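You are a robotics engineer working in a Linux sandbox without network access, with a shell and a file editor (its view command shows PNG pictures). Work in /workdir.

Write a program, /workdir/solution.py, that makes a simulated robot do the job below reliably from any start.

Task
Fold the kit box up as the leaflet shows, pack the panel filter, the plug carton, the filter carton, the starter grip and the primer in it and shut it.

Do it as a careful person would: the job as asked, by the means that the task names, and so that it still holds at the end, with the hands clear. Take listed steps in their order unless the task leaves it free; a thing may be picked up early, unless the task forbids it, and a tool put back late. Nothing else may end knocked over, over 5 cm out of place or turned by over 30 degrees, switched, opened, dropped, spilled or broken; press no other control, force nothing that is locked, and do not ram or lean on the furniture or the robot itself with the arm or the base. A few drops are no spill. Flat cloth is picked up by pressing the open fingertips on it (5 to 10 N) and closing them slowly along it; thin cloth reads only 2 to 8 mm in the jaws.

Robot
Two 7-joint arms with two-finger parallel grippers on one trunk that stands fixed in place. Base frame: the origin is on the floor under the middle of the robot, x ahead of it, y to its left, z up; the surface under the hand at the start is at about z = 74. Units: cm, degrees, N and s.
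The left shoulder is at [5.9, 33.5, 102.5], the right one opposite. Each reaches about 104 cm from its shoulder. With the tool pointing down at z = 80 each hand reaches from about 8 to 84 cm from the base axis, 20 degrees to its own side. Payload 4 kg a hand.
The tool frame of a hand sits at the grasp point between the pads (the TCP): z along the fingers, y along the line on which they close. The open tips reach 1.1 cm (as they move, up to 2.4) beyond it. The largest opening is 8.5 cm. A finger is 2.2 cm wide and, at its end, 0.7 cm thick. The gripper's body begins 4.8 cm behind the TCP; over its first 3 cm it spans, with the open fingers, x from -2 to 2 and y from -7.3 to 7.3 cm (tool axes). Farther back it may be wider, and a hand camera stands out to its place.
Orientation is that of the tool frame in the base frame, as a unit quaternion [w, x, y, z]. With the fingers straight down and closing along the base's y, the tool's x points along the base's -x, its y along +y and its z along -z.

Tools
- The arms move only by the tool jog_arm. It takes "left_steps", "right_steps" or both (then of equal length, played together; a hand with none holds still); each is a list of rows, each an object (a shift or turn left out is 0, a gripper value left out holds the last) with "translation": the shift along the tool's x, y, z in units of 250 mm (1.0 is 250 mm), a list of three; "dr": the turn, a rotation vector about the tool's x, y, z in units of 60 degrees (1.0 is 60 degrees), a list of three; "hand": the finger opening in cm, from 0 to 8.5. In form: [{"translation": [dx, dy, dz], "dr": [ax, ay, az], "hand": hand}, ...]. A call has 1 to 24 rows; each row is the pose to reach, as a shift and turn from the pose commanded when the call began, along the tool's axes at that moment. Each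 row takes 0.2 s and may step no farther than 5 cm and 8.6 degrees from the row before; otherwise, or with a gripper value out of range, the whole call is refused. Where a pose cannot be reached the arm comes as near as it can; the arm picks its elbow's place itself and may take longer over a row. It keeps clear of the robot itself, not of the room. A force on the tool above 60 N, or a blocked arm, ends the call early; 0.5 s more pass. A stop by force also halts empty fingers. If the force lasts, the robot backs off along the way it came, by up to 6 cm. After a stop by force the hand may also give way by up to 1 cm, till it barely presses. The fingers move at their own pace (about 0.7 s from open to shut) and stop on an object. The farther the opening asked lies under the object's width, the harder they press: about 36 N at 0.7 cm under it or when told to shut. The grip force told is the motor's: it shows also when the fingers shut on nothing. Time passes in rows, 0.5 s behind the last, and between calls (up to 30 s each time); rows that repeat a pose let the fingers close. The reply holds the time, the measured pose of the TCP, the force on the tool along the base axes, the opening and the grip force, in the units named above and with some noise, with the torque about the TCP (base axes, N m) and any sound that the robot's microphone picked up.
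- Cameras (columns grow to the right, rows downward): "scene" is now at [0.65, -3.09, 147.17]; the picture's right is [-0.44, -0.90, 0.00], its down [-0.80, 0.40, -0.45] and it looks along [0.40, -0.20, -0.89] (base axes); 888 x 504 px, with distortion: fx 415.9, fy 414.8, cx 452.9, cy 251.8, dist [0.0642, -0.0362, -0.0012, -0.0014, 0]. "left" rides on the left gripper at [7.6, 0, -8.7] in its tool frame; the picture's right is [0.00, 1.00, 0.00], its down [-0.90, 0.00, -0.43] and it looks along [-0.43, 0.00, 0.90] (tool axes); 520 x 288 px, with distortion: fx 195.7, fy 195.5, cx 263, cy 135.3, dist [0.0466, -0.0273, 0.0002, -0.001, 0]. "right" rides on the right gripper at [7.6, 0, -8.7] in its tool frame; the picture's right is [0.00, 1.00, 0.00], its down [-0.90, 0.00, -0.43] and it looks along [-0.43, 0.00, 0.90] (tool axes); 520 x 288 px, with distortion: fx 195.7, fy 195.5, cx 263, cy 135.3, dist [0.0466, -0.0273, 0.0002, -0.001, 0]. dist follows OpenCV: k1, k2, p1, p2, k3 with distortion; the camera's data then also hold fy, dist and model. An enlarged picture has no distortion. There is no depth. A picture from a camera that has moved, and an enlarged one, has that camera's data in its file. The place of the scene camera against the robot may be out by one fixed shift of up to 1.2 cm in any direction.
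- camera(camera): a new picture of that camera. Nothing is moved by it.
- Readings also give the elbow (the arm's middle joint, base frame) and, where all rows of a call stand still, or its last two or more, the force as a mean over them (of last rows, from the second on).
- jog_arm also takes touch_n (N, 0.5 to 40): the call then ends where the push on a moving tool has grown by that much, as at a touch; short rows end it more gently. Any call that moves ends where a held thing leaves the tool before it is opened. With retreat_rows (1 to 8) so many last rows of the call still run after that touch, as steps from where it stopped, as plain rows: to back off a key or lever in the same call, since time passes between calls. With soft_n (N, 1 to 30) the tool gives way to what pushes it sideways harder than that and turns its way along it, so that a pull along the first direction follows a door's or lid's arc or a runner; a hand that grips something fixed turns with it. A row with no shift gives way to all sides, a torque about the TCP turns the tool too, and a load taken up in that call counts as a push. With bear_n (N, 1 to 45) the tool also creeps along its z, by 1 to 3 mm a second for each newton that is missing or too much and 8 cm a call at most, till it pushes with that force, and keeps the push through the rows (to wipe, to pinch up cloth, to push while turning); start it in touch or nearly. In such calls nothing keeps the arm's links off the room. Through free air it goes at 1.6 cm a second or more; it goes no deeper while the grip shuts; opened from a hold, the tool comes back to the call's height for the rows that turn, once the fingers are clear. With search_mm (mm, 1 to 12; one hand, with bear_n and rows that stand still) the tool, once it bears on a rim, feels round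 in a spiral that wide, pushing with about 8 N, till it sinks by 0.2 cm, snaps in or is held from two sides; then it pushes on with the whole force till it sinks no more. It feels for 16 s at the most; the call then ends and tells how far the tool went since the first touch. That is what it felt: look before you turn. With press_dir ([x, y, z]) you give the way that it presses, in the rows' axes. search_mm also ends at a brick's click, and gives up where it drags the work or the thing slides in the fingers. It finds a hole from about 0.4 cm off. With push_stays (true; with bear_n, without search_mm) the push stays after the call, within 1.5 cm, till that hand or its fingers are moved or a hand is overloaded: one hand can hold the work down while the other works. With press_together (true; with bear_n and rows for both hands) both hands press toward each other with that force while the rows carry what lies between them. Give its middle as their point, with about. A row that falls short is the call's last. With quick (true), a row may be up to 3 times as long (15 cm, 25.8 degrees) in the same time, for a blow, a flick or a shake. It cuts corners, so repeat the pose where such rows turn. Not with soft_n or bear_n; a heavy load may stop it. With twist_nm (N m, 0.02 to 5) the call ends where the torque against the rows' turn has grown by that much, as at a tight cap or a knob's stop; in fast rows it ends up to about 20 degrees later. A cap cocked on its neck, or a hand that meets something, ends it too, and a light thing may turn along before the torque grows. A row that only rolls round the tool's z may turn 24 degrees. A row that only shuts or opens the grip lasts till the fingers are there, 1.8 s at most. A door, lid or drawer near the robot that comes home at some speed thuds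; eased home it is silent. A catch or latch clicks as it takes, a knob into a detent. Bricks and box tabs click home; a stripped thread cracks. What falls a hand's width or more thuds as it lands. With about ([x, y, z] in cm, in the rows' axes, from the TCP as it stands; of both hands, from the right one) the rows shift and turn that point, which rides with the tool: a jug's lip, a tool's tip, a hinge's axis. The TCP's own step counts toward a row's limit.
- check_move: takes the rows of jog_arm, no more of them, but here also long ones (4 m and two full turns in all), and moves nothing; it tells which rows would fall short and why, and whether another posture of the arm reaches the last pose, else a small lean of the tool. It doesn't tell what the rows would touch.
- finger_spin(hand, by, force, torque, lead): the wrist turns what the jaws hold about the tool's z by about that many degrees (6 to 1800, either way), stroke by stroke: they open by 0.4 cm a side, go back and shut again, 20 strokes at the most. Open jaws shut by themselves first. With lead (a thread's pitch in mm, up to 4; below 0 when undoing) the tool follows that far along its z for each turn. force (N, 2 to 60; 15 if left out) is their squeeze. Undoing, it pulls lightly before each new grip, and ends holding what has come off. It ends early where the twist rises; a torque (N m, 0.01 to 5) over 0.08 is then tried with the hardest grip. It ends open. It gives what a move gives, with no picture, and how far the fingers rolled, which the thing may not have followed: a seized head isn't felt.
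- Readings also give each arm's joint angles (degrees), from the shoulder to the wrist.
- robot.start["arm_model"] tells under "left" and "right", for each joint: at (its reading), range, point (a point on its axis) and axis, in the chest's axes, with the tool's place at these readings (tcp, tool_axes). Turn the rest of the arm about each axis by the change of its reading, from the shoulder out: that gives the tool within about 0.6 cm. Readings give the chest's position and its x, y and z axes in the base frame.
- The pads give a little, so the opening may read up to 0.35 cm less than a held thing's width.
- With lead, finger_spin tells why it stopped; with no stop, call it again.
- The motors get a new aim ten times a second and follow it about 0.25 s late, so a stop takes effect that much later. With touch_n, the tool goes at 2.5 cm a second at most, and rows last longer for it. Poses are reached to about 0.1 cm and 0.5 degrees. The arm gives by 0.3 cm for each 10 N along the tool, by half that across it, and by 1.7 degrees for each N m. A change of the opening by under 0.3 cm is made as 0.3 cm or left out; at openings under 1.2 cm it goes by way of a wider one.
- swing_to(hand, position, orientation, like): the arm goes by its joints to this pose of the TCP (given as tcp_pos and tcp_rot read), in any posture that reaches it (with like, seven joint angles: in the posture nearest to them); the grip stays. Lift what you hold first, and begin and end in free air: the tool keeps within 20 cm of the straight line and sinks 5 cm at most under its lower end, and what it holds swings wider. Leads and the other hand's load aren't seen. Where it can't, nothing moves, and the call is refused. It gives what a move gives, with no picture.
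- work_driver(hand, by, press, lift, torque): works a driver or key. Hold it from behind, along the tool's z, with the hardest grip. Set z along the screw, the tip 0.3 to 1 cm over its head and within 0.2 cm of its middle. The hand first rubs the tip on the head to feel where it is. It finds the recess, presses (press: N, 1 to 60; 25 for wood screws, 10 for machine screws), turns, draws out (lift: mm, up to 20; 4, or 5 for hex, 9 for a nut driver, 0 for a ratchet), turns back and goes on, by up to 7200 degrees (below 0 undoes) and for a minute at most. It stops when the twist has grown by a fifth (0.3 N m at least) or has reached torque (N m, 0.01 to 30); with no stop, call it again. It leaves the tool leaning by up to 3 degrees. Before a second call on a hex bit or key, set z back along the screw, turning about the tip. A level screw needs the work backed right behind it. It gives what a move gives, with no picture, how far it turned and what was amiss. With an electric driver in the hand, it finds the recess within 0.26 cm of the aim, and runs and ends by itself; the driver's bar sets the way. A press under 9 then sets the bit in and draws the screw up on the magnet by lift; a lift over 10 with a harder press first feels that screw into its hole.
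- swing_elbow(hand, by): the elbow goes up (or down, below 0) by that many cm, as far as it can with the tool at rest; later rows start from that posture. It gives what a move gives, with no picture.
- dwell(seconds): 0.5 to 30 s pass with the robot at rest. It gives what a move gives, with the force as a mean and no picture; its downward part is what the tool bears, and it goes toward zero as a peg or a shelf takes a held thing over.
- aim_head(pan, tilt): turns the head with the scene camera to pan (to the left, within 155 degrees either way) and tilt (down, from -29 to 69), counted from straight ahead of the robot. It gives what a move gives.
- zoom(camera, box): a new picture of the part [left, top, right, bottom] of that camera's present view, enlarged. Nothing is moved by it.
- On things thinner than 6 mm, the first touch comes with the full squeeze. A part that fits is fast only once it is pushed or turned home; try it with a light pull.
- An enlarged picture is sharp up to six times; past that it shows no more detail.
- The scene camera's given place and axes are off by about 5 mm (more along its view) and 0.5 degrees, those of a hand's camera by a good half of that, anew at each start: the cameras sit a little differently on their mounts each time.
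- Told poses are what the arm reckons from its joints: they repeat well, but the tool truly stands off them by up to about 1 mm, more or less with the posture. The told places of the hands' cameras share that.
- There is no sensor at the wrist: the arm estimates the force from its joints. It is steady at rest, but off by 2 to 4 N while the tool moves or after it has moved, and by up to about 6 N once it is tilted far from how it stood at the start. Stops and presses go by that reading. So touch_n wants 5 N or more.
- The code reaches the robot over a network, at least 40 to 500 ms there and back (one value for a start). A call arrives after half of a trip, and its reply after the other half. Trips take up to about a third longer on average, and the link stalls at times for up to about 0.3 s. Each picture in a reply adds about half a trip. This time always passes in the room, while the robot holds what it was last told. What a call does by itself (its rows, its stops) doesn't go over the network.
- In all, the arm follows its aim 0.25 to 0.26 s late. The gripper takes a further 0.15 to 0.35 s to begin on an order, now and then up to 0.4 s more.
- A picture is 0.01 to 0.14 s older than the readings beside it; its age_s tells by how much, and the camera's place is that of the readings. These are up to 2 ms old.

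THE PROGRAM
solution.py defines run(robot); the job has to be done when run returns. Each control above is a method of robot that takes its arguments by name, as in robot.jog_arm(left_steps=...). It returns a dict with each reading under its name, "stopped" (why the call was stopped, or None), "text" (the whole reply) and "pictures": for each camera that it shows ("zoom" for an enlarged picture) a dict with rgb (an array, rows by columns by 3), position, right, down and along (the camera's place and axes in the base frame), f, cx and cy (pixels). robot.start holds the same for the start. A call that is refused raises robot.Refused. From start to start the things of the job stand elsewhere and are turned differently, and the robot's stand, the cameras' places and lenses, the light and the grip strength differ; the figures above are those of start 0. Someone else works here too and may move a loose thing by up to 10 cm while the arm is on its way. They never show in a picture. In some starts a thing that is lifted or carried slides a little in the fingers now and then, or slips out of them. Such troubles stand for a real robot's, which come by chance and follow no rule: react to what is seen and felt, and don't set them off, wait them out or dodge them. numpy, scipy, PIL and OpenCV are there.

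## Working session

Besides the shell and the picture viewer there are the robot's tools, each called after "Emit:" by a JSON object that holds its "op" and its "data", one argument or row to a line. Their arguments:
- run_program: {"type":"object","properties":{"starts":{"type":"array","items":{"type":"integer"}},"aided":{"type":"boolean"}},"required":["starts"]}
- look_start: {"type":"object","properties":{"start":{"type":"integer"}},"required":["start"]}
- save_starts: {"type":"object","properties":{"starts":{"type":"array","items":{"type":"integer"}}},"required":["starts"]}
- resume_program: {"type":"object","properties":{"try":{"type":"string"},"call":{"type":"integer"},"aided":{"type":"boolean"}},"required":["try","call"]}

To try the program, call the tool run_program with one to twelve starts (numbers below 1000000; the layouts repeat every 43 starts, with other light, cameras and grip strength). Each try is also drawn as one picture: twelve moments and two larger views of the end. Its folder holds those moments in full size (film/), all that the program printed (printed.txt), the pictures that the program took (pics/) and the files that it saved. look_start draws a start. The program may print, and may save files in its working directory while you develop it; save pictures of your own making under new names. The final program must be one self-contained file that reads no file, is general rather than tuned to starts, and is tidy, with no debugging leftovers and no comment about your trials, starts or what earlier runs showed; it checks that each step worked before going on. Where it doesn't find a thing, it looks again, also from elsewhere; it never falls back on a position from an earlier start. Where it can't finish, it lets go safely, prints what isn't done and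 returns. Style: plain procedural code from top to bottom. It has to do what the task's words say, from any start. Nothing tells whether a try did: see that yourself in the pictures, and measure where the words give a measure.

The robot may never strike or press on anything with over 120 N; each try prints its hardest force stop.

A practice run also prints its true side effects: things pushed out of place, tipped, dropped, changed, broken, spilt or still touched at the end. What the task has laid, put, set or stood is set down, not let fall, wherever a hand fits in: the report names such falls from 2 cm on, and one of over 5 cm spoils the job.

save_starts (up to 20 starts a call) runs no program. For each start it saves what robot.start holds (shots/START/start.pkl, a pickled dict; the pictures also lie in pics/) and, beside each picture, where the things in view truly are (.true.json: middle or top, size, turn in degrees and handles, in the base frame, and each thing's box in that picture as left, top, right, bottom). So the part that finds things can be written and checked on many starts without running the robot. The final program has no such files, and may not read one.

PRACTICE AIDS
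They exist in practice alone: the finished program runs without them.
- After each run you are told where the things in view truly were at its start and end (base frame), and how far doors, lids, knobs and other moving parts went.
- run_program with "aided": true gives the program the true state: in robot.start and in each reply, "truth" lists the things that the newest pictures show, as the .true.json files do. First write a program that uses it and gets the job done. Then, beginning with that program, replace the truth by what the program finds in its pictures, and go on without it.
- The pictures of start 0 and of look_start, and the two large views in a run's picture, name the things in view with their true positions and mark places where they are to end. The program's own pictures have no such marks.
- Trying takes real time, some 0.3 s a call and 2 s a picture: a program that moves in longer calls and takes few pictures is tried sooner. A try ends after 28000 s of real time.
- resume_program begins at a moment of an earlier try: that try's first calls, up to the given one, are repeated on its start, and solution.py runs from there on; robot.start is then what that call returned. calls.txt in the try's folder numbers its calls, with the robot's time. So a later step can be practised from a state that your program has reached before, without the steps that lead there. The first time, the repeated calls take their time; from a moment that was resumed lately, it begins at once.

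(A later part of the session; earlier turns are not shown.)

```bash
cd /workdir; cat dev/f1_head.py
```

```text
"""Fold the kit box, pack the five parts in it and shut it.

A model of the blank's panels is fitted to the pictures, both to find the box and to see how far each
fold stands; the parts are found by colour and shape. One hand pins the card down while the other
folds. The steps are listed at the end: each checks its result and is tried again if that fails.

Lengths are in cm, angles in degrees and forces in N. The box frame has its origin on the table
under the middle of the box's floor, X to the right, Y towards the lid and Z up.
"""
import re
from functools import partial
from itertools import product

import cv2
import numpy as np
from scipy.ndimage import binary_fill_holes, map_coordinates, maximum_filter1d
from scipy.optimize import least_squares
from scipy.spatial import cKDTree
from scipy.spatial.distance import cdist
from scipy.spatial.transform import Rotation

TABLE = 74.0
CARD = 0.3
MIDDLE = 5.8  # Y of the flat blank's middle
SIDE = {'left': -1, 'right': 1}
OTHER = {'left': 'right', 'right': 'left'}
USUAL_JOINTS = [-65, 25, -40, 100, 15, 60, 65]


def mirrored(half):
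    return half + [(-x, y) for x, y in half[::-1]]


# Panel: (parent, a point on its crease, the crease's direction, its outline in the flat blank).
PANELS = {
    'floor': (None, (0, 0), (1, 0), mirrored([(9.65, -7.17), (9.65, 7.15)])),
    'front wall': ('floor', (0, -7.17), (-1, 0), mirrored([(9.75, -7.17), (9.75, -12.09)])),
    'wall top': ('front wall', (0, -12.09), (-1, 0), mirrored([(9.35, -12.09), (9.35, -12.73)])),
    'inner wall': ('wall top', (0, -12.73), (-1, 0), mirrored(
        [(3.5, -17.45), (3.7, -17.8), (6.8, -17.8), (7.0, -17.45), (9.05, -17.45), (9.35, -12.73)])),
    'back wall': ('floor', (0, 7.15), (1, 0), mirrored([(9.62, 7.15), (9.62, 12.05)])),
    'lid': ('back wall', (0, 12.05), (1, 0), mirrored([(9.18, 12.05), (9.18, 25.31)])),
    'flap': ('lid', (0, 25.31), (1, 0), mirrored([(8.65, 25.31), (7.55, 29.45)])),
}
RIGHT_PANELS = {
    'side': ('floor', (9.65, 0), (0, -1), [(9.65, -6.82), (14.55, -6.82), (14.55, 6.82), (9.65, 6.82)]),
    'front ear': ('side', (0, -6.82), (-1, 0),
                  [(9.95, -6.82), (14.35, -6.82), (14.35, -10.75), (13.35, -12.75), (9.95, -12.75)]),
    'back ear': ('side', (0, 6.82), (1, 0),
                 [(9.95, 6.82), (14.35, 6.82), (14.35, 10.45), (13.35, 12.45), (9.95, 12.45)]),
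    'wing': ('lid', (9.18, 0), (0, -1), [(9.18, 12.65), (10.2, 12.8), (11.3, 13.7), (12.4, 15.2),
                                         (13.3, 17.1), (13.3, 23.1), (9.18, 24.7)]),
}
PANELS.update({
    f'{hand} {name}': (f'{hand} side' if parent == 'side' else parent, (s * px, py), (ax, s * ay),
                       [(s * x, y) for x, y in outline])
    for hand, s in SIDE.items()
    for name, (parent, (px, py), (ax, ay), outline) in RIGHT_PANELS.items()})

# Part: its length, width and height as it lies.
PARTS = {'panel filter': (7.0, 4.8, 2.0), 'plug carton': (8.0, 2.2, 2.2), 'filter carton': (6.2, 3.0, 2.2),
         'starter grip': (6.8, 3.2, 1.8), 'primer': (2.8, 2.8, 2.2)}

# Part: where it goes in the box (X, Y, direction of its length), in the order of packing.
SLOTS = {'panel filter': (-5.0, -1.5, 90), 'plug carton': (3.6, 3.6, 0), 'filter carton': (5.8, -1.6, 90),
         'starter grip': (0.85, -1.5, 90), 'primer': (-5.0, 3.9, 90)}

# What each stage of the work needs round the box; all but 'front' also count mirrored.
#   spots:  rectangles (X, X, Y, Y) on the table that the fingers need free
#   wrists: the places that the wrists of the leading and of the helping hand must reach
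#   balls:  room (X, Y, Z, radius) that the hands or the blank take up, to be kept off the leaflet
#   front:  (Y, least distance from the table's edge, least distance ahead of the robot)
STAGES = {
    'first side': {'spots': [(14, 16.3, -1.2, 1.2)],
                   'wrists': ([(12, 0, 34.5)], [(20, 0, 29)]),
                   'balls': [(0, 0, 10, 10)],
                   'front': (-17.8, 0, 0)},
    'turning': {'spots': [(0, 9, -19, 30.6)],
                'wrists': ([(0, 17, 36)], []),
                'balls': [(0, MIDDLE, 0, 28)],
                'front': (MIDDLE, 20, 46)},
    'walls': {'spots': [(14, 16.5, -1.2, 1.2), (0, 1.2, -19.4, -17)],
              'wrists': ([(9, 13, 34.5), (0, -26.2, 32)], [(9, 13, 34.5)]),
              'balls': [(17, 9, 14, 12), (24, 0, 30, 13)],
              'front': (-17.8, 2, 34)},
    'lid': {'spots': [(13, 15.3, 18.8, 21.2), (0, 2.7, 29, 31.4), (0, 12, -10, 7)],
            'wrists': ([(14.5, 20, 38), (1.5, 30.5, 38)], [(14.5, 20, 38)]),
            'balls': [(13, 22, 12, 12), (20, 20, 30, 8), (24, -6, 26, 12)],
            'front': (-7.3, -2, 33)},
    'shutting': {'spots': [(0, 12, -10, 7), (0, 11, 7, 25)],
                 'wrists': ([(14, 26.5, 47)], [(28.6, -17, 28)]),
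                 'balls': [(8, 26, 28, 12), (24, -8, 24, 13)],
                 'front': (-7.3, 4, 36)},
}

# What is known so far: the robot's last readings, the commanded poses, the cameras' mount errors,
# the table's colour in each camera, the box's pose and folds, and the places of the other things.
known = {}


# ---------------------------------------------------------------- geometry

def unit(v):
    v = np.asarray(v, float)
    return v / np.linalg.norm(v, axis=-1, keepdims=True)


def between(start, goal, t):
    return np.asarray(start) + t * (np.asarray(goal) - start)


def cos(a):
    return np.cos(np.radians(a))


def sin(a):
    return np.sin(np.radians(a))


def rot(axis, angle):
    return Rotation.from_rotvec(unit(axis) * angle, degrees=True).as_matrix()


def frame(position, axes=np.eye(3)):
    pose = np.eye(4)
    pose[:3, :3], pose[:3, 3] = axes, position
    return pose


def raised(pose, by):
    return frame(pose[:3, 3] + [0, 0, by], pose[:3, :3])


def carry(pose, points):
    return np.asarray(points, float) @ pose[:3, :3].T + pose[:3, 3]


def on_table(place):
    """The frame of a place (x, y, yaw) on the table."""
    return frame([place[0], place[1], TABLE], rot([0, 0, 1], place[2]))


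def turned(place, by):
    """A place of the box, turned about the flat blank's middle."""
    x, y, _ = carry(on_table(place), [0, MIDDLE, 0] - rot([0, 0, 1], by) @ [0, MIDDLE, 0])
    return np.array([x, y, place[2] + by])


def crease(name, angle):
    """The turn of a panel about its crease."""
    _, point, direction, _ = PANELS[name]
    point, turn = np.array([*point, CARD / 2]), rot([*direction, 0], angle)
    return frame(point - turn @ point, turn)


def panel_frames(place, folds):
    """Where each panel of the flat blank goes; with 'tipped' the tray is raised instead of the lid."""
    frames = {None: on_table(place)}
    if folds.get('tipped'):
        frames[None] = frames[None] @ crease('back wall', -folds['back wall'])
    for name, (parent, *_) in PANELS.items():
        frames[name] = frames[parent] @ crease(name, folds[name]) if folds.get(name) else frames[parent]
    return frames


def around(outline, step):
    """Points along a closed outline, and the outline's direction at each."""
    corners = np.array(outline, float)
    points, directions = [], []
    for a, b in zip(corners, np.roll(corners, -1, 0)):
        count = max(1, round(np.linalg.norm(b - a) / step))
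        points += [a + (b - a) * (i + 0.5) / count for i in range(count)]
        directions += [unit(b - a)] * count
    return np.array(points), np.array(directions)


def at_height(points, z):
    return np.column_stack([points, np.full(len(points), z)])


RIMS = {name: around(panel[3], 0.6) for name, panel in PANELS.items()}


def balls_along(a, b, radius):
    centres = np.linspace(a, b, 2 + int(2 * np.linalg.norm(np.subtract(a, b)) / radius))
    return at_height(centres, radius)


def reach(width):
    """How far the fingertips stand beyond the TCP at this opening."""
    return np.sqrt(5.715 ** 2 - (width / 2 - 0.5) ** 2) - 3.315


def finger_balls(width):
    """Balls (x, y, z, radius; tool frame) that stand for the fingers and their links."""
    h, end = width / 2, reach(width)
    chains = [((h + 0.65, end - 0.6), (h + 0.65, end - 4.2), 0.5, 0.65),
              ((h + 0.8, end - 4.5), (h + 2.5, end - 5.2), 1.1, 0.7), ((h + 2.3, end - 5.3), (4.9, -6.8), 0.5, 1.2)]
    return np.vstack([balls_along((p * x, q * a[0], a[1]), (p * x, q * b[0], b[1]), radius)
                      for a, b, x, radius in chains for p in (-1, 1) for q in (-1, 1)])


# The gripper's body, the wrist and the camera, likewise.
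HAND_BALLS = np.vstack([balls_along((0, -2, -7), (0, 2, -7), 2.3),
                        balls_along((0, 0, -11.5), (0, 0, -31), 4.6),
                        balls_along((7.8, 0, -10.2), (5, 0, -13), 2.5),
                        balls_along((5, -2.5, -16), (5, 2.5, -16), 2.7)])


def shoulder(hand):
    return np.array([5.9, -33.5 * SIDE[hand], 102.5])
```

```bash
cd /workdir; cat dev/f6_job.py
```

```text
# ---------------------------------------------------------------- making room for the work

def find_blank():
    """Turn the head until the scene camera shows the flat blank. Gives the picture."""
    for pan in (0, 25, -25):
        note(known['robot'].aim_head(pan=pan, tilt=55))
        picture = look('scene')
        known['pan'], known['box'] = pan, search_box(picture, {}, np.arange(-180, 180, 4))
        if fit_box(picture, known['box'], {})[1] > 0.4:
            return picture
    raise RuntimeError('the blank is not found')


def survey():
    """Find the blank, the parts, the leaflet and the table's edge, and true the cameras up on the blank."""
    move_both({hand: [(frame([40, -38 * SIDE[hand], TABLE + 30], known['aims'][hand][:3, :3]), 8.5)] for hand in SIDE})
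    for hand in SIDE:
        unwind(hand)
    overview = find_blank()
    known['scene size'] = overview['light'].shape[::-1]
    known['leaflet'] = find_leaflet(overview)
    pictures = [look_closer(box_points(4))]
    x, y = np.clip(known['box'][:2], [44, -3], [53, 12])
    for side in (20, 190):
        views = {hand: [frame([x - nearer, y - 15 * SIDE[hand], TABLE + 23], headed(hand, side))
                        for nearer in (0, 3, 6)] for hand in SIDE}
        move_both({hand: flight(hand, off_leaflet(views[hand]), 23) for hand in SIDE}, step=4.5, hold=2)
        pictures += [look(hand) for hand in SIDE]
    calibrate(pictures, known['box'])
    overview = placed(overview, known['mounts']['scene'])
    known['leaflet'], known['edge'] = find_leaflet(overview), find_table_edge(overview)
    look_for_parts(PARTS)


def way_to(goal):
    """Places of the box on its way to a goal. A wide turn is made on the spot, after the shift."""
    turn = goal[2] - known['box'][2]
    wide = turn if abs(turn) > 50 else 0
    return ([between(known['box'], turned(goal, -wide), t) for t in (0.25, 0.5, 0.75, 1)]
            + [turned(goal, by) for by in np.linspace(-wide, 0, 1 + int(abs(wide) / 9))[1:]])


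def choose_place(stage, bother):
    """The best place for the box in a stage of the work; its present one unless another is worth the bother.

    Also gives the parts that are in the way, and the spots of the table that the box and the fingers will need.
    """
    here = known['box']
    grid = np.zeros((400, 400), np.uint8)
    frames = panel_frames((0, 0, 0), known['folds'])
    shapes = [carry(frames[name], at_height(panel[3], 0))[:, :2] for name, panel in PANELS.items()]
    shapes += [np.array([(s * x0, y0), (s * x1, y0), (s * x1, y1), (s * x0, y1)])
               for x0, x1, y0, y1 in stage['spots'] for s in (-1, 1)]
    for shape in shapes:
        cv2.fillPoly(grid, [np.round(shape * 4 + 200).astype(np.int32)], 1)
    room = cv2.distanceTransform(1 - grid, cv2.DIST_L2, 5) / 4
    loose = [name for name in known['parts'] if name not in known['packed']]
    points = [part_points(name)[::3] for name in loose]
    owners = np.repeat(loose, [len(p) for p in points])
    points = np.vstack(points + [np.zeros((0, 3))])
    leaflet = cKDTree(known['leaflet'])
    balls = np.array([(s * x, y, z, r) for x, y, z, r in stage['balls'] for s in (-1, 1)])

    def in_the_way(place):
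        near = np.zeros(len(points), bool)
        for stop, least in [(stop, 0.3) for stop in way_to(place)] + [(place, 0.6)]:
            local = carry(np.linalg.inv(on_table(stop)), points)[:, :2]
            columns, rows = np.clip(np.round(local * 4 + 200), 0, 399).astype(int).T
            near |= room[rows, columns] < least
        return sorted(set(owners[near]))

    def drawbacks(place):
        pose = on_table(place)
        strained = min(stage_strain(stage, place, hand) for hand in SIDE)
        y, from_edge, from_robot = stage['front']
        too_near = max(known['edge'] + from_edge - carry(pose, [(-9.7, y, 0), (9.7, y, 0)])[:, 0].min(),
                       from_robot - carry(pose, [0, y, 0])[0])
        on_leaflet = (balls[:, 3] - leaflet.query(carry(pose, balls[:, :3]))[0]).max()
        return (5 * strained + 5 * max(0, too_near) + 3 * max(0, on_leaflet)
                + 0.6 * max(0, abs(place[2] + 90) - 10) + 0.5 * max(0, abs(place[1] - 5) - 9)
                + 0.1 * np.linalg.norm((place - here) * [1, 1, 0.3]) + bother * (place is not here))

    places = [here, *np.array(list(product(range(40, 61), range(-8, 19, 2), range(-105, -74, 5))), float)]
    ranked = sorted(((drawbacks(place), place) for place in places), key=lambda pair: pair[0])[:400]
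    place = min(ranked, key=lambda pair: pair[0] + 4 * len(in_the_way(pair[1])))[1]
    needed = at_height(np.argwhere(grid[::4, ::4])[:, ::-1] - 50.0, 0)
    swept = np.vstack([carry(on_table(stop), needed)[:, :2] for stop in (here, *way_to(place))])
    return place, in_the_way(place), swept


def far_hand():
    """The hand on the side that is away from the leaflet."""
    return 'left' if known['leaflet'][:, 1].mean() <= 0 else 'right'


def slide_box(goal):
    """Pinch a standing wall and slide the box along the table by it, as far as one turn of the wrist will do."""
    way = [place for place in way_to(goal) if abs(place[2] - known['box'][2]) < 110]
    hand = far_hand()
    if known['folds'].get('front wall') == 90:
        free = pinched = (0, -6.85)
        axes, shut = lean(camera=(SIDE[hand], 0, 0)), 0.7
    else:
        s = SIDE[hand if known['folds'].get(hand + ' side', 0) > 60 else OTHER[hand]]
        free, pinched, shut = (10.1 * s, 0), (9.55 * s, 0), 0
        holds = [(max(0.5, *(strain(who, tip([*pinched, 9], axes, 3.5, place)) for place in way)), who, axes)
                 for who in (hand, OTHER[hand]) for axes in (lean(), lean(camera=(0, -1, 0)))]
        _, hand, axes = min(holds, key=lambda hold: hold[0])

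    def at(z):
        return tip([*free, z], axes, 3.5)

    travel(hand, at(9.6), 3.5)
    locate_box()
    move(hand, [at(9.6), at(6.2)])
    lower(hand, at(2.8))
    grip(hand, shut, hold=2)
    known['box'] = way[-1]
    move(hand, [tip([*pinched, 2.8], axes, 3.5, place) for place in way], step=1, turn=3, hold=1)
    grip(hand, 3.5)
    move(hand, [at(7)])
    park(hand)
    locate_box()


def make_room(stage):
    """Bring the box to where the arms can do this stage, after setting aside the parts that are in the way."""
    bother = 1000 if stage == 'first side' else 1.5
    for _ in range(12):
        look_for_parts([name for name in PARTS if name not in known['packed']])
        locate_box()
        place, in_the_way, taken = choose_place(STAGES[stage], bother)
        if in_the_way:
            set_aside(in_the_way[0], taken)
        elif place is known['box']:
            return
        else:
            slide_box(place)
            bother *= 1.7
    raise RuntimeError('the box does not get to a place with room to work')


# ---------------------------------------------------------------- folding

def pin_down(hand, y, against=(0, 0)):
    """Pin the card to the table with closed fingers, leaning aside and braced against a push from one side."""
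    s = SIDE[hand]
    point = squared() @ [2.5 * s, y, 0.88]
    leans = [squared() @ rot([0, 0, 1], -s * swing) @ lean(-32 * s, 0, (s, 0, 0)) for swing in (0, 15, 30, 45)]
    axes = on_table(known['box'])[:3, :3].T @ off_leaflet([tip(point + [0, 0, 5], axes) for axes in leans])[:3, :3]
    travel(hand, tip(point + [0, 0, 9], axes), 0)
    locate_box()
    move(hand, [tip(point + [0, 0, z], axes) for z in (9, 0.6)], hold=2)
    idle, push = force(hand), np.zeros(3)
    for share in (0.5, 1, 1):
        point += (push - share * np.array([-4 * against[0], -4 * against[1], 24])) / 14
        move(hand, [tip(point, axes)], step=0.6, hold=2)
        push = force(hand) - idle
    known['holding'].add(hand)
    if push[2] < 15:
        raise RuntimeError('the %s hand does not bear on the card' % hand)
    move(hand, [tip(point, axes)], hold=2, bear_n=float(idle[2] + 24), press_dir=(-axes[2]).tolist(), push_stays=True)


def look_from_side(hand, y):
    """A picture of the box from a hand beside it, level with this Y."""
    s = SIDE[hand]
    travel(hand, tip([17 * s, y, 14], lean(-20 * s, 0, (s, 0, 0)), 8.5), 8.5, hold=3)
    picture = look(hand)
    park(hand)
    return picture


def bend(hand, name, along, length, top, push):
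    """Fold a panel up to the angle top with the back of a finger, from where it stands, and let it spring back.

    A flat panel is first raised by friction on its edge, which may hook under the fingertip; so it is
    then taken anew with its edge higher up on the finger.
    """
    _, point, direction, _ = PANELS[name]
    outward = np.array([-direction[1], direction[0], 0.0])
    origin = np.array([*point, 0.0]) + along * np.abs([*direction, 0])
    ahead = 110 < heading(hand, tip(origin, lean())[:3, :3]) < 290
    axes = lean(camera=(0, 1 if ahead else -1, 0) if outward[0] else (SIDE[hand], 0, 0))
    now, last = known['folds'].get(name, 0), top if top < 95 else 60

    def at(out, up):
        return tip(origin + outward * (out + 0.65) + [0, 0, up], axes)

    def along_edge(first, last, below):
        return [at(length * cos(a) - (push if a <= 40 else 1.0), max(length * sin(a) - below(a), -0.15))
                for a in (*range(0, 71, 10), top) if first <= a <= last]

    out, up = length * cos(now) + (0.55 if now < 8 else 1.0), max(length * sin(now) - 1, -0.15)
    travel(hand, at(out, 7), 0)
    move(hand, [at(out, up + 3.2)])
    lower(hand, at(out, up + 1.1))
    move(hand, [at(out, up + 1.1)], hold=1)
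    origin -= np.clip(fingertip(hand) - (origin + outward * (out + 0.65) + [0, 0, up + 1.1]), -0.3, 0.3)
    move(hand, [at(out, up)], step=0.6, hold=2)
    if now < 8:
        idle = force(hand) @ outward
        move(hand, along_edge(0, 40, lambda a: 0.15), step=0.4, hold=2)
        if force(hand) @ outward - idle < 2:
            move(hand, [at(length + 1, 4), at(length + 1, 7)])
            return
        move(hand, along_edge(50, last, lambda a: np.interp(a, [40, 80], [0.15, 0.4])), step=0.5, hold=2)
        now = known['folds'][name] = 0.6 * (last - 18)
        if top > last:
            move(hand, [at(0.5 * length + 1, 0.9 * length), at(length + 0.8, 2.5),
                        at(length + 0.8, length * sin(now) - 1)], step=1)
    radius = 0.78 * length
    over = [at(radius * cos(a) + 0.15 * sin(a), 0.15 + radius * sin(a) - 0.15 * cos(a))
            for a in (*range(90, top, 15), top) if top > last]
    if now < 32 or over:
        onward = [at(0.1 * length, 0.8 * length), *over] if over else []
        move(hand, along_edge(now - 5, last, lambda a: 1.0) + onward, step=0.5, hold=2)
    away = 1.5 if over else 2.8
    move(hand, over[::-1] + [at(1.5, 0.85 * length), at(away, 0.85 * length), at(away, 7)], step=1.2)
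    known['folds'][name] = 0.6 * (min(top, 160) - 13)


def fold_up(hand, name, along, length, top, least):
    """Fold a panel over until it stays at the least angle by itself."""
    locate_box()
    for attempt in range(4):
        if known['folds'].get(name, 0) < least:
            bend(hand, name, along, length, top, 1.0 + 0.15 * attempt + 0.2 * (length < 4.5))
            if name.endswith('side') and known['folds'].get(name, 0) > 60:
                known['folds'].update({ear: -28 for ear, panel in PANELS.items() if panel[0] == name})
            from_above = look(hand)
            park(hand)
            fold_angle([locate_box(), from_above], name, 0, 110)
    if known['folds'][name] < least:
        raise RuntimeError('the %s does not stay up' % name)


def fold_side(hand, side):
    """One hand folds a side up while the other pins the floor."""
    s = SIDE[side]
    pin_down(OTHER[hand], -4 * s * squared()[0, 1], against=(s, 0))
    fold_up(hand, side + ' side', 0, 4.9, 168, 72)
    park(OTHER[hand])


def fold_sides():
    """Fold the sides up. The first one serves as a handle to turn the box and bring it to a good place for the rest."""
    if all(known['folds'].get(side + ' side', 0) < 72 for side in SIDE):
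        make_room('first side')
        fold_side(far_hand(), 'right' if in_box(shoulder(far_hand()))[0] > 0 else 'left')
    if abs(known['box'][2] + 90) > 40:
        make_room('turning')
    for hand in SIDE:
        if known['folds'].get(hand + ' side', 0) < 72:
            make_room('walls')
            fold_side(hand, hand)


def sweep_ear(hand, end):
    """Push an ear round the side's end, then open the fingers astride the side and sweep the ear flat against it.

    The fingertips lead and stay low: a push higher up would draw the side inward and jam the ear on the floor.
    """
    s, e = SIDE[hand], 1 if end == 'back' else -1

    def at(out, beyond, tilt, z=0.9):
        return tip([s * (9.65 + out), e * (6.82 + beyond), z], lean(-s * tilt))

    def astride(beyond, z=0.8):
        return tip([s * 9.35, e * (6.82 + beyond), z], lean(0, -8 * e), 3), 3

    def behind_ear(angle):
        gap = 1.25 * abs(cos(angle)) + 1.1 * abs(sin(angle)) + 0.15
        return at(0.2 - 3.9 * sin(angle) + gap * cos(angle), 3.9 * cos(angle) + gap * sin(angle),
                  np.interp(angle, [30, 90], [22, 0]))

    travel(hand, at(3.6, 0.3, 22, 8), 0)
    move(hand, [at(3.6, 0.3, 22)])
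    move(hand, [behind_ear(angle) for angle in range(-30, 61, 15)], step=1)
    move(hand, [astride(3.3)], step=0.7, hold=3)
    move(hand, [astride(-3.2)], step=1, hold=1)
    move(hand, [astride(3.3), astride(3.6, 8)], step=1.5)
    known['folds'][f'{hand} {end} ear'] = 82


def fold_ears():
    make_room('walls')
    for hand in ('left', 'right'):
        pin_down(OTHER[hand], 0)
        for attempt in range(4):
            picture = locate_box()
            for end in ('front', 'back'):
                fold_angle([picture], f'{hand} {end} ear', -45, 110)
            undone = [end for end in ('front', 'back') if known['folds'][f'{hand} {end} ear'] < 68]
            if not undone:
                break
            if attempt == 3:
                raise RuntimeError('the %s ears do not stay in' % hand)
            for end in undone:
                sweep_ear(hand, end)
            park(hand)
        park(OTHER[hand])


def lift_front_wall(hand):
    """Pinch the standing inner wall and raise the front wall by it, so that a finger will get under it."""
    def at(angle, width):
        fold = np.array([-7.17 - 4.92 * cos(angle) - 0.64 * cos(angle + 3),
                         0.15 + 4.92 * sin(angle) + 0.64 * sin(angle + 3)])
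        y, z = fold + 2.2 * np.array([sin(angle / 2), cos(angle / 2)])
        return tip([0, y, z], lean(0, -angle / 2, (SIDE[hand], 0, 0))), width

    start = at(0, 0)[0]
    travel(hand, raised(start, 6), 4.5)
    move(hand, [start])
    grip(hand, 0)
    if opening(hand) < 0.15:
        raise RuntimeError('the inner wall is not between the fingers')
    move(hand, [at(angle, 0) for angle in range(5, 56, 10)], step=0.6, hold=1)
    move(hand, [at(angle, 0) for angle in range(45, 24, -10)], step=0.8)
    grip(hand, 4.5, hold=0)
    move(hand, [known['aims'][hand] @ frame([0, 0, -6])])
    known['folds']['front wall'] = 25
    park(hand)
    if fold_angle([locate_box()], 'front wall', 0, 80) < 14:
        raise RuntimeError('the front wall does not stay off the table')


def roll_front_wall(hand):
    """Stand the front wall up with one finger, roll the inner wall over the ears with the other, and pinch the two."""
    def at(y, z, tilt, width=8.5):
        axes = lean(0, tilt, (SIDE[hand], 0, 0))
        return tip(np.array([0, y, z]) + axes[:, 1] * np.sign(axes[1, 1]) * max(width, 1.1) / 2, axes, width), width

    travel(hand, at(-14, 7, 30)[0], 8.5, hold=2)
    move(hand, [at(-13.5, 1, 30)], hold=1)
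    move(hand, [at(-11.6, 1, 30), at(-10.9, 2, 32), at(-10.1, 2.9, 34), at(-9.1, 3.8, 36), at(-7.1, 4.5, 38)],
         step=0.5, hold=1)
    move(hand, [at(-7.1, 4.5, 38, width) for width in np.linspace(8.5, 3.5, 13)], hold=3)
    move(hand, [at(-7.4, 3.9, 30, 3.5), at(-7.4, 3, 18, 3.5)], step=0.4, turn=4, hold=1)
    move(hand, [at(-7.4, 2.6, 4, 3.5)], step=0.4, turn=4, hold=1)
    move(hand, [at(-7.35, 2.3, 0, width) for width in (3.1, 2.7, 2.3, 1.9)], step=0.4, hold=3)
    move(hand, [at(-7.35, 1.9, 0, 1.5), at(-7.35, 1.4, 0, 0.2)], step=0.3, hold=12)
    if not 0.6 < opening(hand) < 2.3:
        raise RuntimeError('the inner wall is not rolled in')


def press_tabs_home(hand):
    """Press on the inner edge of the wall that the other hand pinches, harder by steps, until both tabs have clicked.

    A finger that slides off the edge is set farther out the next time. One that presses in vain is set
    farther in, and the pinch is eased if it is hard enough to hold the inner wall back.
    """
    s = SIDE[hand]
    axes = lean(-32 * s, -10, (s, 0, 0))
    move(hand, [tip(point, axes) for point in ([2.5 * s, 3, 3], [3 * s, 2, 9], [6 * s, -6.5, 8.5])], hold=2)
    known['holding'].discard(hand)
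    known['aims'][hand] = measured(hand)
    y = fingertip(OTHER[hand])[1] + 0.28
    for _ in range(3):
        move(hand, [tip([6 * s, y, 6.8], axes)], hold=2)
        idle = force(hand)
        for z in (5.6, 4.9, 4.4, 4, 3.7, 3.4, 3.2, 3):
            move(hand, [tip([6 * s, y, z], axes)], step=0.3, hold=3)
            slid_off = fingertip(hand)[2] < 5.4
            if known['clicks'] >= 2 or slid_off or np.linalg.norm(force(hand) - idle) > 45:
                break
        move(hand, [tip([6 * s, y, 6.8], axes)], step=0.6)
        if known['clicks'] >= 2:
            return
        y += -0.3 if slid_off else 0.1
        if not slid_off and squeeze(OTHER[hand]) > 24:
            grip(OTHER[hand], 0.55, hold=4)
    raise RuntimeError('the tabs have not clicked home')


def measure_front(hand):
    """Look from the side how the front wall and the inner wall stand."""
    pictures = [locate_box(), look_from_side(hand, -11)]
    stands = [{'front wall': wall, 'wall top': top, 'inner wall': inner} for inner in range(0, 121, 8)
              for wall, top in [(wall, 0) for wall in range(0, 65, 8)] + [(wall, 25) for wall in range(30, 71, 8)]]
    fit_folds(pictures, 'inner wall', stands)
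    fold_angle([locate_box(), pictures[1]], 'front wall', 0, 80)


def fold_front_wall():
    """Crease the inner wall, stand the front wall up, roll the one over the ears and click its tabs in."""
    hand = 'left' if carry(on_table(known['box']), [0, -26, 0])[1] > 0 else 'right'
    if known['clicks'] < 2:
        if 'front wall' in known['folds']:
            measure_front(hand)
        make_room('walls')
        pin_down(OTHER[hand], 3, against=(0, -1))
        if known['folds'].get('front wall', 0) < 14:
            known['folds']['front wall'] = 0
            fold_up(hand, 'inner wall', 0, 4.72, 162, 62)
            lift_front_wall(hand)
        roll_front_wall(hand)
        press_tabs_home(OTHER[hand])
    known['folds'].update({'front wall': 90, 'wall top': 80, 'inner wall': 100, 'left side': 89, 'right side': 89,
                           'left front ear': 90, 'right front ear': 90})
    grip(hand, 3.5)
    park(*SIDE)


def on_tray(x, angle, out, up):
    """A point that lies out from the back wall's crease and up from the floor of the tray tipped by this angle."""
    return np.array([x, 7.15 - out * cos(angle) + up * sin(angle), 0.15 + out * sin(angle) + up * cos(angle)])


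def tip_tray(hand):
    """Fold the back wall: with the lid pinned down, crank the tray up over that crease and let it spring back."""
    def at(angle, out):
        return tip(on_tray(2 * SIDE[hand], angle, out, 1.6) - [0, 0.65, 0], lean(camera=(SIDE[hand], 0, 0)))

    now = known['folds'].get('back wall', 0)
    travel(hand, raised(at(now, 16.5), 6), 0)
    move(hand, [raised(at(now, 16.5), 2)])
    lower(hand, at(now, 16.5))
    move(hand, [at(angle, 13.85) for angle in np.linspace(now, 91, 16)], step=0.8, hold=2)
    move(hand, [at(angle, 14) for angle in range(85, 39, -9)] + [at(38, 17)], step=1.2)
    known['folds'].update({'back wall': 36, 'tipped': True})


def lower_tray(hand):
    """Press the tipped tray down flat, which raises the lid."""
    def at(angle):
        return tip(on_tray(3 * SIDE[hand], angle, 14, 5.1), lean())

    start = known['folds']['back wall'] + 6
    travel(hand, raised(at(start), 4), 0)
    move(hand, [at(angle) for angle in np.linspace(start, 0, 9)], step=1, hold=2)
    move(hand, [raised(at(0), 5)])
    known['folds']['tipped'] = False
    park(hand)


def fold_back_wall():
    if not known['folds'].get('tipped'):
        make_room('lid')
    holder = flap_hand()
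    pin_down(holder, 20, against=(0, -1))
    for _ in range(3):
        tip_tray(OTHER[holder])
        park(OTHER[holder])
        if fold_angle([locate_box()], 'back wall', 0, 70) >= 28:
            return
    raise RuntimeError('the back wall does not stay folded')


def fold_wings_and_flap():
    """Crease the lid's wings and flap while the lid still lies flat on the table."""
    last = flap_hand()
    for hand, name, along, top, least in ((OTHER[last], OTHER[last] + ' wing', 20, 175, 86),
                                          (last, last + ' wing', 20, 175, 86),
                                          (last, 'flap', 1.5 * SIDE[last], 86, 32)):
        if known['folds'].get(name, 0) < least:
            if OTHER[hand] not in known['holding']:
                pin_down(OTHER[hand], 20, against=(SIDE[hand], 0))
            if hand in known['holding']:
                park(hand)
            fold_up(hand, name, along, 4.13, top, least)
    park(OTHER[last])


def set_tray_down():
    locate_box()
    lower_tray(OTHER[flap_hand()])
    if fold_angle([locate_box()], 'back wall', 0, 70) < 20:
        raise RuntimeError('the tray does not stay down')
    make_room('shutting')


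# ---------------------------------------------------------------- shutting

def on_lid(wall, lid, out):
    """(Y, Z) on the lid's outer face, this far out from its crease, at these angles of the back wall and the lid."""
    return (np.array([7.15, 0.15]) + 4.9 * np.array([cos(wall), sin(wall)])
            + out * np.array([cos(wall + lid), sin(wall + lid)]) + 0.15 * np.array([sin(wall + lid), -cos(wall + lid)]))


def on_flap(lid, flap):
    """(Y, Z) on the flap's outer face, a little beyond its middle, with the back wall upright."""
    slope = 90 + lid + flap
    crease_line = on_lid(90, lid, 13.26) - 0.15 * np.array([sin(90 + lid), -cos(90 + lid)])
    return crease_line + 2.3 * np.array([cos(slope), sin(slope)]) + 0.15 * np.array([sin(slope), -cos(slope)])


def measure_lid(hand):
    """Look from the side how the back wall, the lid and the flap stand. Tells whether the lid is shut."""
    from_side = look_from_side(hand, 0)
    stands = [{'back wall': wall, 'lid': lid} for wall in range(20, 91, 5) for lid in range(0, 97, 6)]
    lid = fit_folds([from_side, look_closer(box_points(14))], 'lid', stands)
    wall = known['folds']['back wall']
    from_above = locate_box()
    stands = [{'back wall': min(90, wall + i), 'lid': lid + k} for i in range(-6, 13, 3) for k in range(-12, 19, 3)]
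    if fit_folds([from_side], 'lid', stands) + known['folds']['back wall'] >= 174:
        return True
    fold_angle([from_side, from_above], 'flap', 0, 100)
    return False


def shut_lid():
    """One hand swings the lid over while the other steadies the tray; they tuck the flap in and press the lid home."""
    park(*SIDE)
    locate_box()
    pusher = lid_hand()
    tucker, s = OTHER[pusher], SIDE[pusher]

    def pushing(point, x=0.0):
        return tip([x * s, point[0] + 1.1, point[1]], lean(-25 * s))

    def swinging(angle):
        if angle <= 90:
            return pushing(on_lid(angle, 0, 13.26) - [0, 2])
        return pushing(on_lid(90, angle - 90, np.interp(angle, [115, 145], [11, 8.5])) + [0, 0.25])

    def tucking(lid, flap, dy=0.0, dz=0.0):
        y, z = on_flap(lid, flap)
        return tip([-4 * s, y - 1.1 + dy, z + 0.15 + dz], lean(15 * s))

    def bracing(y, z):
        return tip([0, y, z], lean(), 7), 7

    steady_tray(tucker)
    first = min(known['folds']['back wall'] + known['folds'].get('lid', 0), 140) - 6
    if first < 95:
        _, back, top = carry(np.linalg.inv(on_table(known['box'])), box_points()).max(0) + 2
        travel(pusher, pushing([min(back, 20), top], 18), 0)
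        move(pusher, [pushing([back, top], 6), pushing([back, on_lid(first, 0, 13.26)[1] - 1.5]), swinging(first)])
    else:
        travel(pusher, swinging(first - 5), 0)
    angles = [*np.arange(first, 90, 6), 90, *range(95, 141, 5), 146]
    move(pusher, [swinging(angle) for angle in angles if angle >= first], step=1.2, hold=2)
    known['folds'].update({'back wall': 90, 'lid': 56, 'left back ear': 90, 'right back ear': 90})
    move(tucker, [raised(known['aims'][tucker], 1.6)], step=0.5)
    move(tucker, [tip([-13 * s, -9, 11], lean(30 * s, 0, (-s, 0, 0)))])
    move(pusher, [swinging(150)], step=1, hold=2)
    known['folds']['lid'] = 58
    locate_box()
    travel(tucker, tip([-14 * s, -9, 16], lean(15 * s)), height=15)
    move(tucker, [tucking(60, 46, dz=3)])
    move(tucker, [tucking(60, 46), tucking(62, 52)], step=0.6, hold=1)
    move(pusher, [raised(known['aims'][pusher], 5), bracing(9.5, 14), bracing(9.5, 2.5)])
    move(pusher, [bracing(8.4, 2.5)], step=0.5, hold=1)
    for lid, flap in ((63, 75), (64, 90), (66, 102), (66, 115), (70, 114), (74, 112), (78, 110)):
        move(tucker, [tucking(lid, flap)], step=0.4, hold=2)
    move(tucker, [tucking(78, 110, dz=-1.1)], step=0.4, hold=2)
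    move(pusher, [bracing(9.5, 2.5), bracing(9.5, 9), (pushing([4.9, 11], 3), 0),
                  pushing(on_lid(90, 78, 7.5) + [0, 2.25], 3)])
    move(pusher, [pushing(on_lid(90, 79, 7.5) + [0, 0.15], 3)], step=0.4, hold=1)
    move(tucker, [tucking(78, 110, dz=0.1), tucking(78, 110, -2.2, 0.2)], step=0.4, hold=1)
    move(pusher, [pushing(on_lid(90, 90, 7.5) - [0, 0.15], 3)], step=0.4, hold=3)
    move(pusher, [raised(known['aims'][pusher], 2.5)], step=0.4)
    known['folds'].update({'lid': 90, 'flap': 90, 'left wing': 90, 'right wing': 90})
    park(*SIDE)
    if not measure_lid(tucker):
        raise RuntimeError('the lid does not stay shut')


# ---------------------------------------------------------------- the job

def let_go():
    """Set down what is carried, ease off whatever is pressed or pinched, and take both hands clear."""
    if known['carried']:
        hand, name, held = known['carried']
        if squeeze(hand) > 1.5:
            put(hand, name, held, free_place(name, np.append(measured(hand)[:2, 3], 0), np.zeros((0, 2))))
        else:
            known['lost'][name] = measured(hand)[:3, 3]
        known['carried'] = None
    for hand in SIDE:
        if opening(hand) > 0.15 and (opening(hand) < 3.2 or squeeze(hand) > 1.5):
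            grip(hand, min(8.5, opening(hand) + 2))
    for hand in sorted(SIDE, key=lambda hand: hand in known['holding']):
        try:
            stow(hand)
        except RuntimeError:
            note(known['robot'].swing_elbow(hand=hand, by=20))
            pose = known['aims'][hand] = measured(hand)
            move(hand, [frame(carry(pose, [0, 0, -3]), headed(hand, heading(hand, pose[:3, :3])))])
            stow(hand)


STEPS = [('find the blank and the parts', survey), ('fold the sides up', fold_sides), ('fold the ears in', fold_ears),
         ('roll the front wall in', fold_front_wall), ('fold the back wall', fold_back_wall),
         ('fold the wings and the flap', fold_wings_and_flap), ('set the tray down', set_tray_down),
         *((f'pack the {name}', partial(pack, name)) for name in SLOTS), ('shut the lid', shut_lid)]


def begin(robot):
    known.clear()
    known.update(robot=robot, reading=robot.start, clicks=0, holding=set(), carried=None,
                 mounts={camera: np.zeros(6) for camera in ('scene', *SIDE)}, greys={}, views={},
                 folds={}, parts={}, packed=[], lost={}, bumps=[], leaflet=np.array([[200.0, 0, TABLE]]))
    known['aims'] = {hand: measured(hand) for hand in SIDE}


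def work_through(steps):
    """Do the steps in their order. After any trouble the hands let go and the step begins anew, five times at most."""
    for number, (what, step) in enumerate(steps):
        for _ in range(5):
            try:
                step()
                break
            except Exception as trouble:
                print(f'Trouble on the way to {what}: {trouble}.')
                try:
                    let_go()
                except Exception as trouble:
                    print(f'Trouble letting go: {trouble}.')
        else:
            print('Not done: ' + '; '.join(what for what, _ in steps[number:]) + '.')
            return
    print('The kit box is folded, packed and shut.')


def run(robot):
    begin(robot)
    work_through(STEPS)
```

```bash
cd /workdir; cat dev/f4_move.py
```

```text
# ---------------------------------------------------------------- moving the hands

def lean(right=0.0, back=0.0, camera=(0, 1, 0)):
    """Tool axes that point down and by these angles towards +X and +Y, with the camera on the given side."""
    z = unit([sin(right) / cos(right), sin(back) / cos(back), -1])
    x = unit(camera - z * (z @ camera))
    return np.column_stack([x, np.cross(z, x), z])


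def tip(point, axes, width=0.0, place=None):
    """The TCP's pose that puts the fingertips at a point of the box frame (or of another place's frame)."""
    return on_table(known['box'] if place is None else place) @ frame(point - axes[:, 2] * reach(width), axes)


def rows_between(starts, goals, step, turn):
    """Poses from the starts to the goals, equally many for each hand and none too far from the last."""
    shifts = {hand: goals[hand][:3, 3] - starts[hand][:3, 3] for hand in goals}
    turns = {hand: Rotation.from_matrix(starts[hand][:3, :3].T @ goals[hand][:3, :3]).as_rotvec() for hand in goals}
    count = max(int(np.ceil(max(np.linalg.norm(shifts[hand]) / step, np.degrees(np.linalg.norm(turns[hand])) / turn,
                                0.5) - 1e-6)) for hand in goals)
    return [{hand: frame(starts[hand][:3, 3] + shifts[hand] * t,
                         starts[hand][:3, :3] @ Rotation.from_rotvec(turns[hand] * t).as_matrix()) for hand in goals}
            for t in np.arange(1, count + 1) / count]


def jog_row(start, pose, width):
    change = np.linalg.inv(start) @ pose
    row = {'translation': (change[:3, 3] / 25).tolist(),
           'dr': (Rotation.from_matrix(change[:3, :3]).as_rotvec(degrees=True) / 60).tolist()}
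    return row if width is None else {**row, 'hand': float(width)}


def move_both(paths, step=3.0, turn=8.0, hold=0, **options):
    """Move hands along their paths, lists of poses or of (pose, opening), and stay at the end for hold rows.

    Tells whether a touch or the loss of a carried part ended the move.
    """
    aims = known['aims']
    rows, last = [], dict(aims)
    for i in range(max(len(path) for path in paths.values())):
        stops = {hand: path[min(i, len(path) - 1)] for hand, path in paths.items()}
        stops = {hand: stop if isinstance(stop, tuple) else (stop, None) for hand, stop in stops.items()}
        goals = {hand: stop[0] for hand, stop in stops.items()}
        rows += [{hand: (row[hand], stops[hand][1]) for hand in row} for row in rows_between(last, goals, step, turn)]
        last = goals
    rows += rows[-1:] * hold
    for first in range(0, len(rows), 24):
        batch = rows[first:first + 24]
        steps = {hand + '_steps': [jog_row(aims[hand], *row[hand]) for row in batch] for hand in paths}
        reply = note(known['robot'].jog_arm(**steps, **options))
        aims.update({hand: batch[-1][hand][0] for hand in paths})
        if reply['stopped'] or 'out of reach' in reply['text']:
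            resting = {hand: [aims[hand]] for hand in SIDE
                       if reply['stopped'] and hand not in paths and hand not in known['holding']}
            aims.update({hand: measured(hand) for hand in (*paths, *resting)})
            lost = re.search(r'row (\d+).*left the tool', reply['text'])
            if lost and not known['carried']:
                # Only card has slid off a finger: the other hand presses again, and the move goes on.
                if resting:
                    move_both(resting, step=0.6, hold=1)
                rest = rows[min(first + int(lost[1]), len(rows) - 1):]
                return move_both({hand: [row[hand] for row in rest] for hand in paths}, step, turn, **options)
            if lost or (reply['stopped'] and 'touch_n' in options):
                return True
            raise RuntimeError(reply['stopped'] or 'a pose is out of reach')
    return False


def move(hand, path, **options):
    return move_both({hand: path}, **options)


def grip(hand, width, hold=1):
    move(hand, [(known['aims'][hand], width)], hold=hold)


def heading(hand, axes):
    """The camera's side in the base frame: 0 towards the robot, 90 inward, 180 away, 270 outward."""
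    x = axes[:, 0] - axes[2, 0] / (axes[2, 2] - 1) * (axes[:, 2] - [0, 0, 1])
    return (SIDE[hand] * (180 - np.degrees(np.arctan2(x[1], x[0]))) + 35) % 360 - 35


def headed(hand, angle, z=(0, 0, -1)):
    """Tool axes along z with the camera at this heading."""
    z = unit(z)
    x = np.array([-cos(angle), SIDE[hand] * sin(angle), 0])
    x = x - (x @ z) / (1 - z[2]) * (z - [0, 0, 1])
    return np.column_stack([x, np.cross(z, x), z])


def clearance(things, pose, width):
    """How far a hand in this pose keeps off a tree of points."""
    balls = np.vstack([finger_balls(width), HAND_BALLS])
    return (things.query(carry(pose, balls[:, :3]), distance_upper_bound=12)[0] - balls[:, 3]).min()


def off_leaflet(poses):
    """The first of these poses in which a hand keeps well off the leaflet, else the one that keeps farthest off."""
    leaflet = cKDTree(known['leaflet'])
    return max(poses, key=lambda pose: min(6, clearance(leaflet, pose, 8.5)))


def headroom(pose, things):
    """How far a hand in this pose has to rise to pass over these points."""
    balls = np.vstack([finger_balls(0), finger_balls(8.5), HAND_BALLS])
    centres, radii = carry(pose, balls[:, :3]), balls[:, 3:] + 1.5
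    below = cdist(centres[:, :2], things[:, :2]) < radii
    return np.max(below * (things[:, 2] + radii - centres[:, 2:]), initial=0)


def flight(hand, goal, height=9):
    """A path up to at least this height above the table, across and over the box, and down to the goal.

    The hand turns the way that does not wind the wrist up, at the end that is farther from the leaflet.
    """
    start = known['aims'][hand]
    ends = np.array([[*pose[:2, 3], max(pose[2, 3], TABLE + height)] for pose in (start, goal)])
    first, last = (heading(hand, pose[:3, :3]) for pose in (start, goal))
    room = cKDTree(known['leaflet']).query(ends)[0]
    turning = [0, 1] if room.min() > 18 else [0.5, 1] if room[0] < room[1] else [0, 0.5]
    count = max(2, int(np.linalg.norm(ends[1] - ends[0]) / 4) + 1, int(abs(last - first) / 7.5) + 1)
    path = []
    for t in np.arange(count + 1) / count:
        u = np.interp(t, turning, [0, 1])
        axes = headed(hand, between(first, last, u), between(start[:3, 2], goal[:3, 2], u))
        path.append(frame(between(*ends, t), axes))
    things = box_points()[::2] if 'box' in known else np.zeros((0, 3))
    rises = maximum_filter1d([headroom(pose, things) for pose in path], 3)
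    return [raised(pose, rise) for pose, rise in zip(path, rises)] + [goal]


def travel(hand, goal, width=None, height=9, hold=1):
    """Take a hand through free air to a pose; later moves are reckoned from where it has truly come to rest."""
    path = flight(hand, goal, height)
    move(hand, path[:1] + [(pose, width) for pose in path[1:]], step=4.5, hold=hold)
    known['aims'][hand] = measured(hand)


def beside_box(hand):
    axes = headed(hand, np.clip(heading(hand, known['aims'][hand][:3, :3]), 90, 250))
    place = carry(on_table(known['box']), squared() @ [SIDE[hand] * 24, -6, 18])
    return off_leaflet([frame(place - [nearer, 0, 0], axes) for nearer in range(0, 21, 4)])


def beside_table(hand):
    axes = headed(hand, np.clip(heading(hand, known['aims'][hand][:3, :3]), 90, 180))
    return off_leaflet([frame([x, -53 * SIDE[hand], TABLE + 21], axes) for x in (41, 37, 33)])


def unwind(hand):
    """Swing an arm beside the table into its usual posture: elbow up and a little out, wrist mid-way."""
    pose = frame([38, -53 * SIDE[hand], TABLE + 26], headed(hand, 135))
    x, y, z, w = Rotation.from_matrix(pose[:3, :3]).as_quat()
    note(known['robot'].swing_to(hand=hand, position=pose[:3, 3].tolist(), orientation=[w, x, y, z], like=USUAL_JOINTS))
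    known['aims'][hand] = measured(hand)


def park(*hands, where=beside_box):
    """Lift these hands off the work and take them out of the way and out of the picture."""
    move_both({hand: flight(hand, where(hand), 11) for hand in hands}, step=4.5, hold=1)
    for hand in hands:
        known['aims'][hand] = measured(hand)
        known['holding'].discard(hand)


def stow(*hands):
    """Park these hands beside the table, and bring an arm that has got twisted back to its usual posture."""
    park(*hands, where=beside_table)
    for hand in hands:
        joints = known['reading'][hand + '_joint angles']
        if abs(joints[2] - USUAL_JOINTS[2]) > 35 or abs(joints[4]) > 60 or joints[5] < 15:
            unwind(hand)


def lower(hand, goal):
    """Go down the last stretch to a pose that should be free; stop and rise again if it is not."""
    start = known['aims'][hand]
    if move(hand, [goal], step=0.5, hold=1, touch_n=9):
        move(hand, [start])
        raise RuntimeError('something is in the way of the %s hand' % hand)
```

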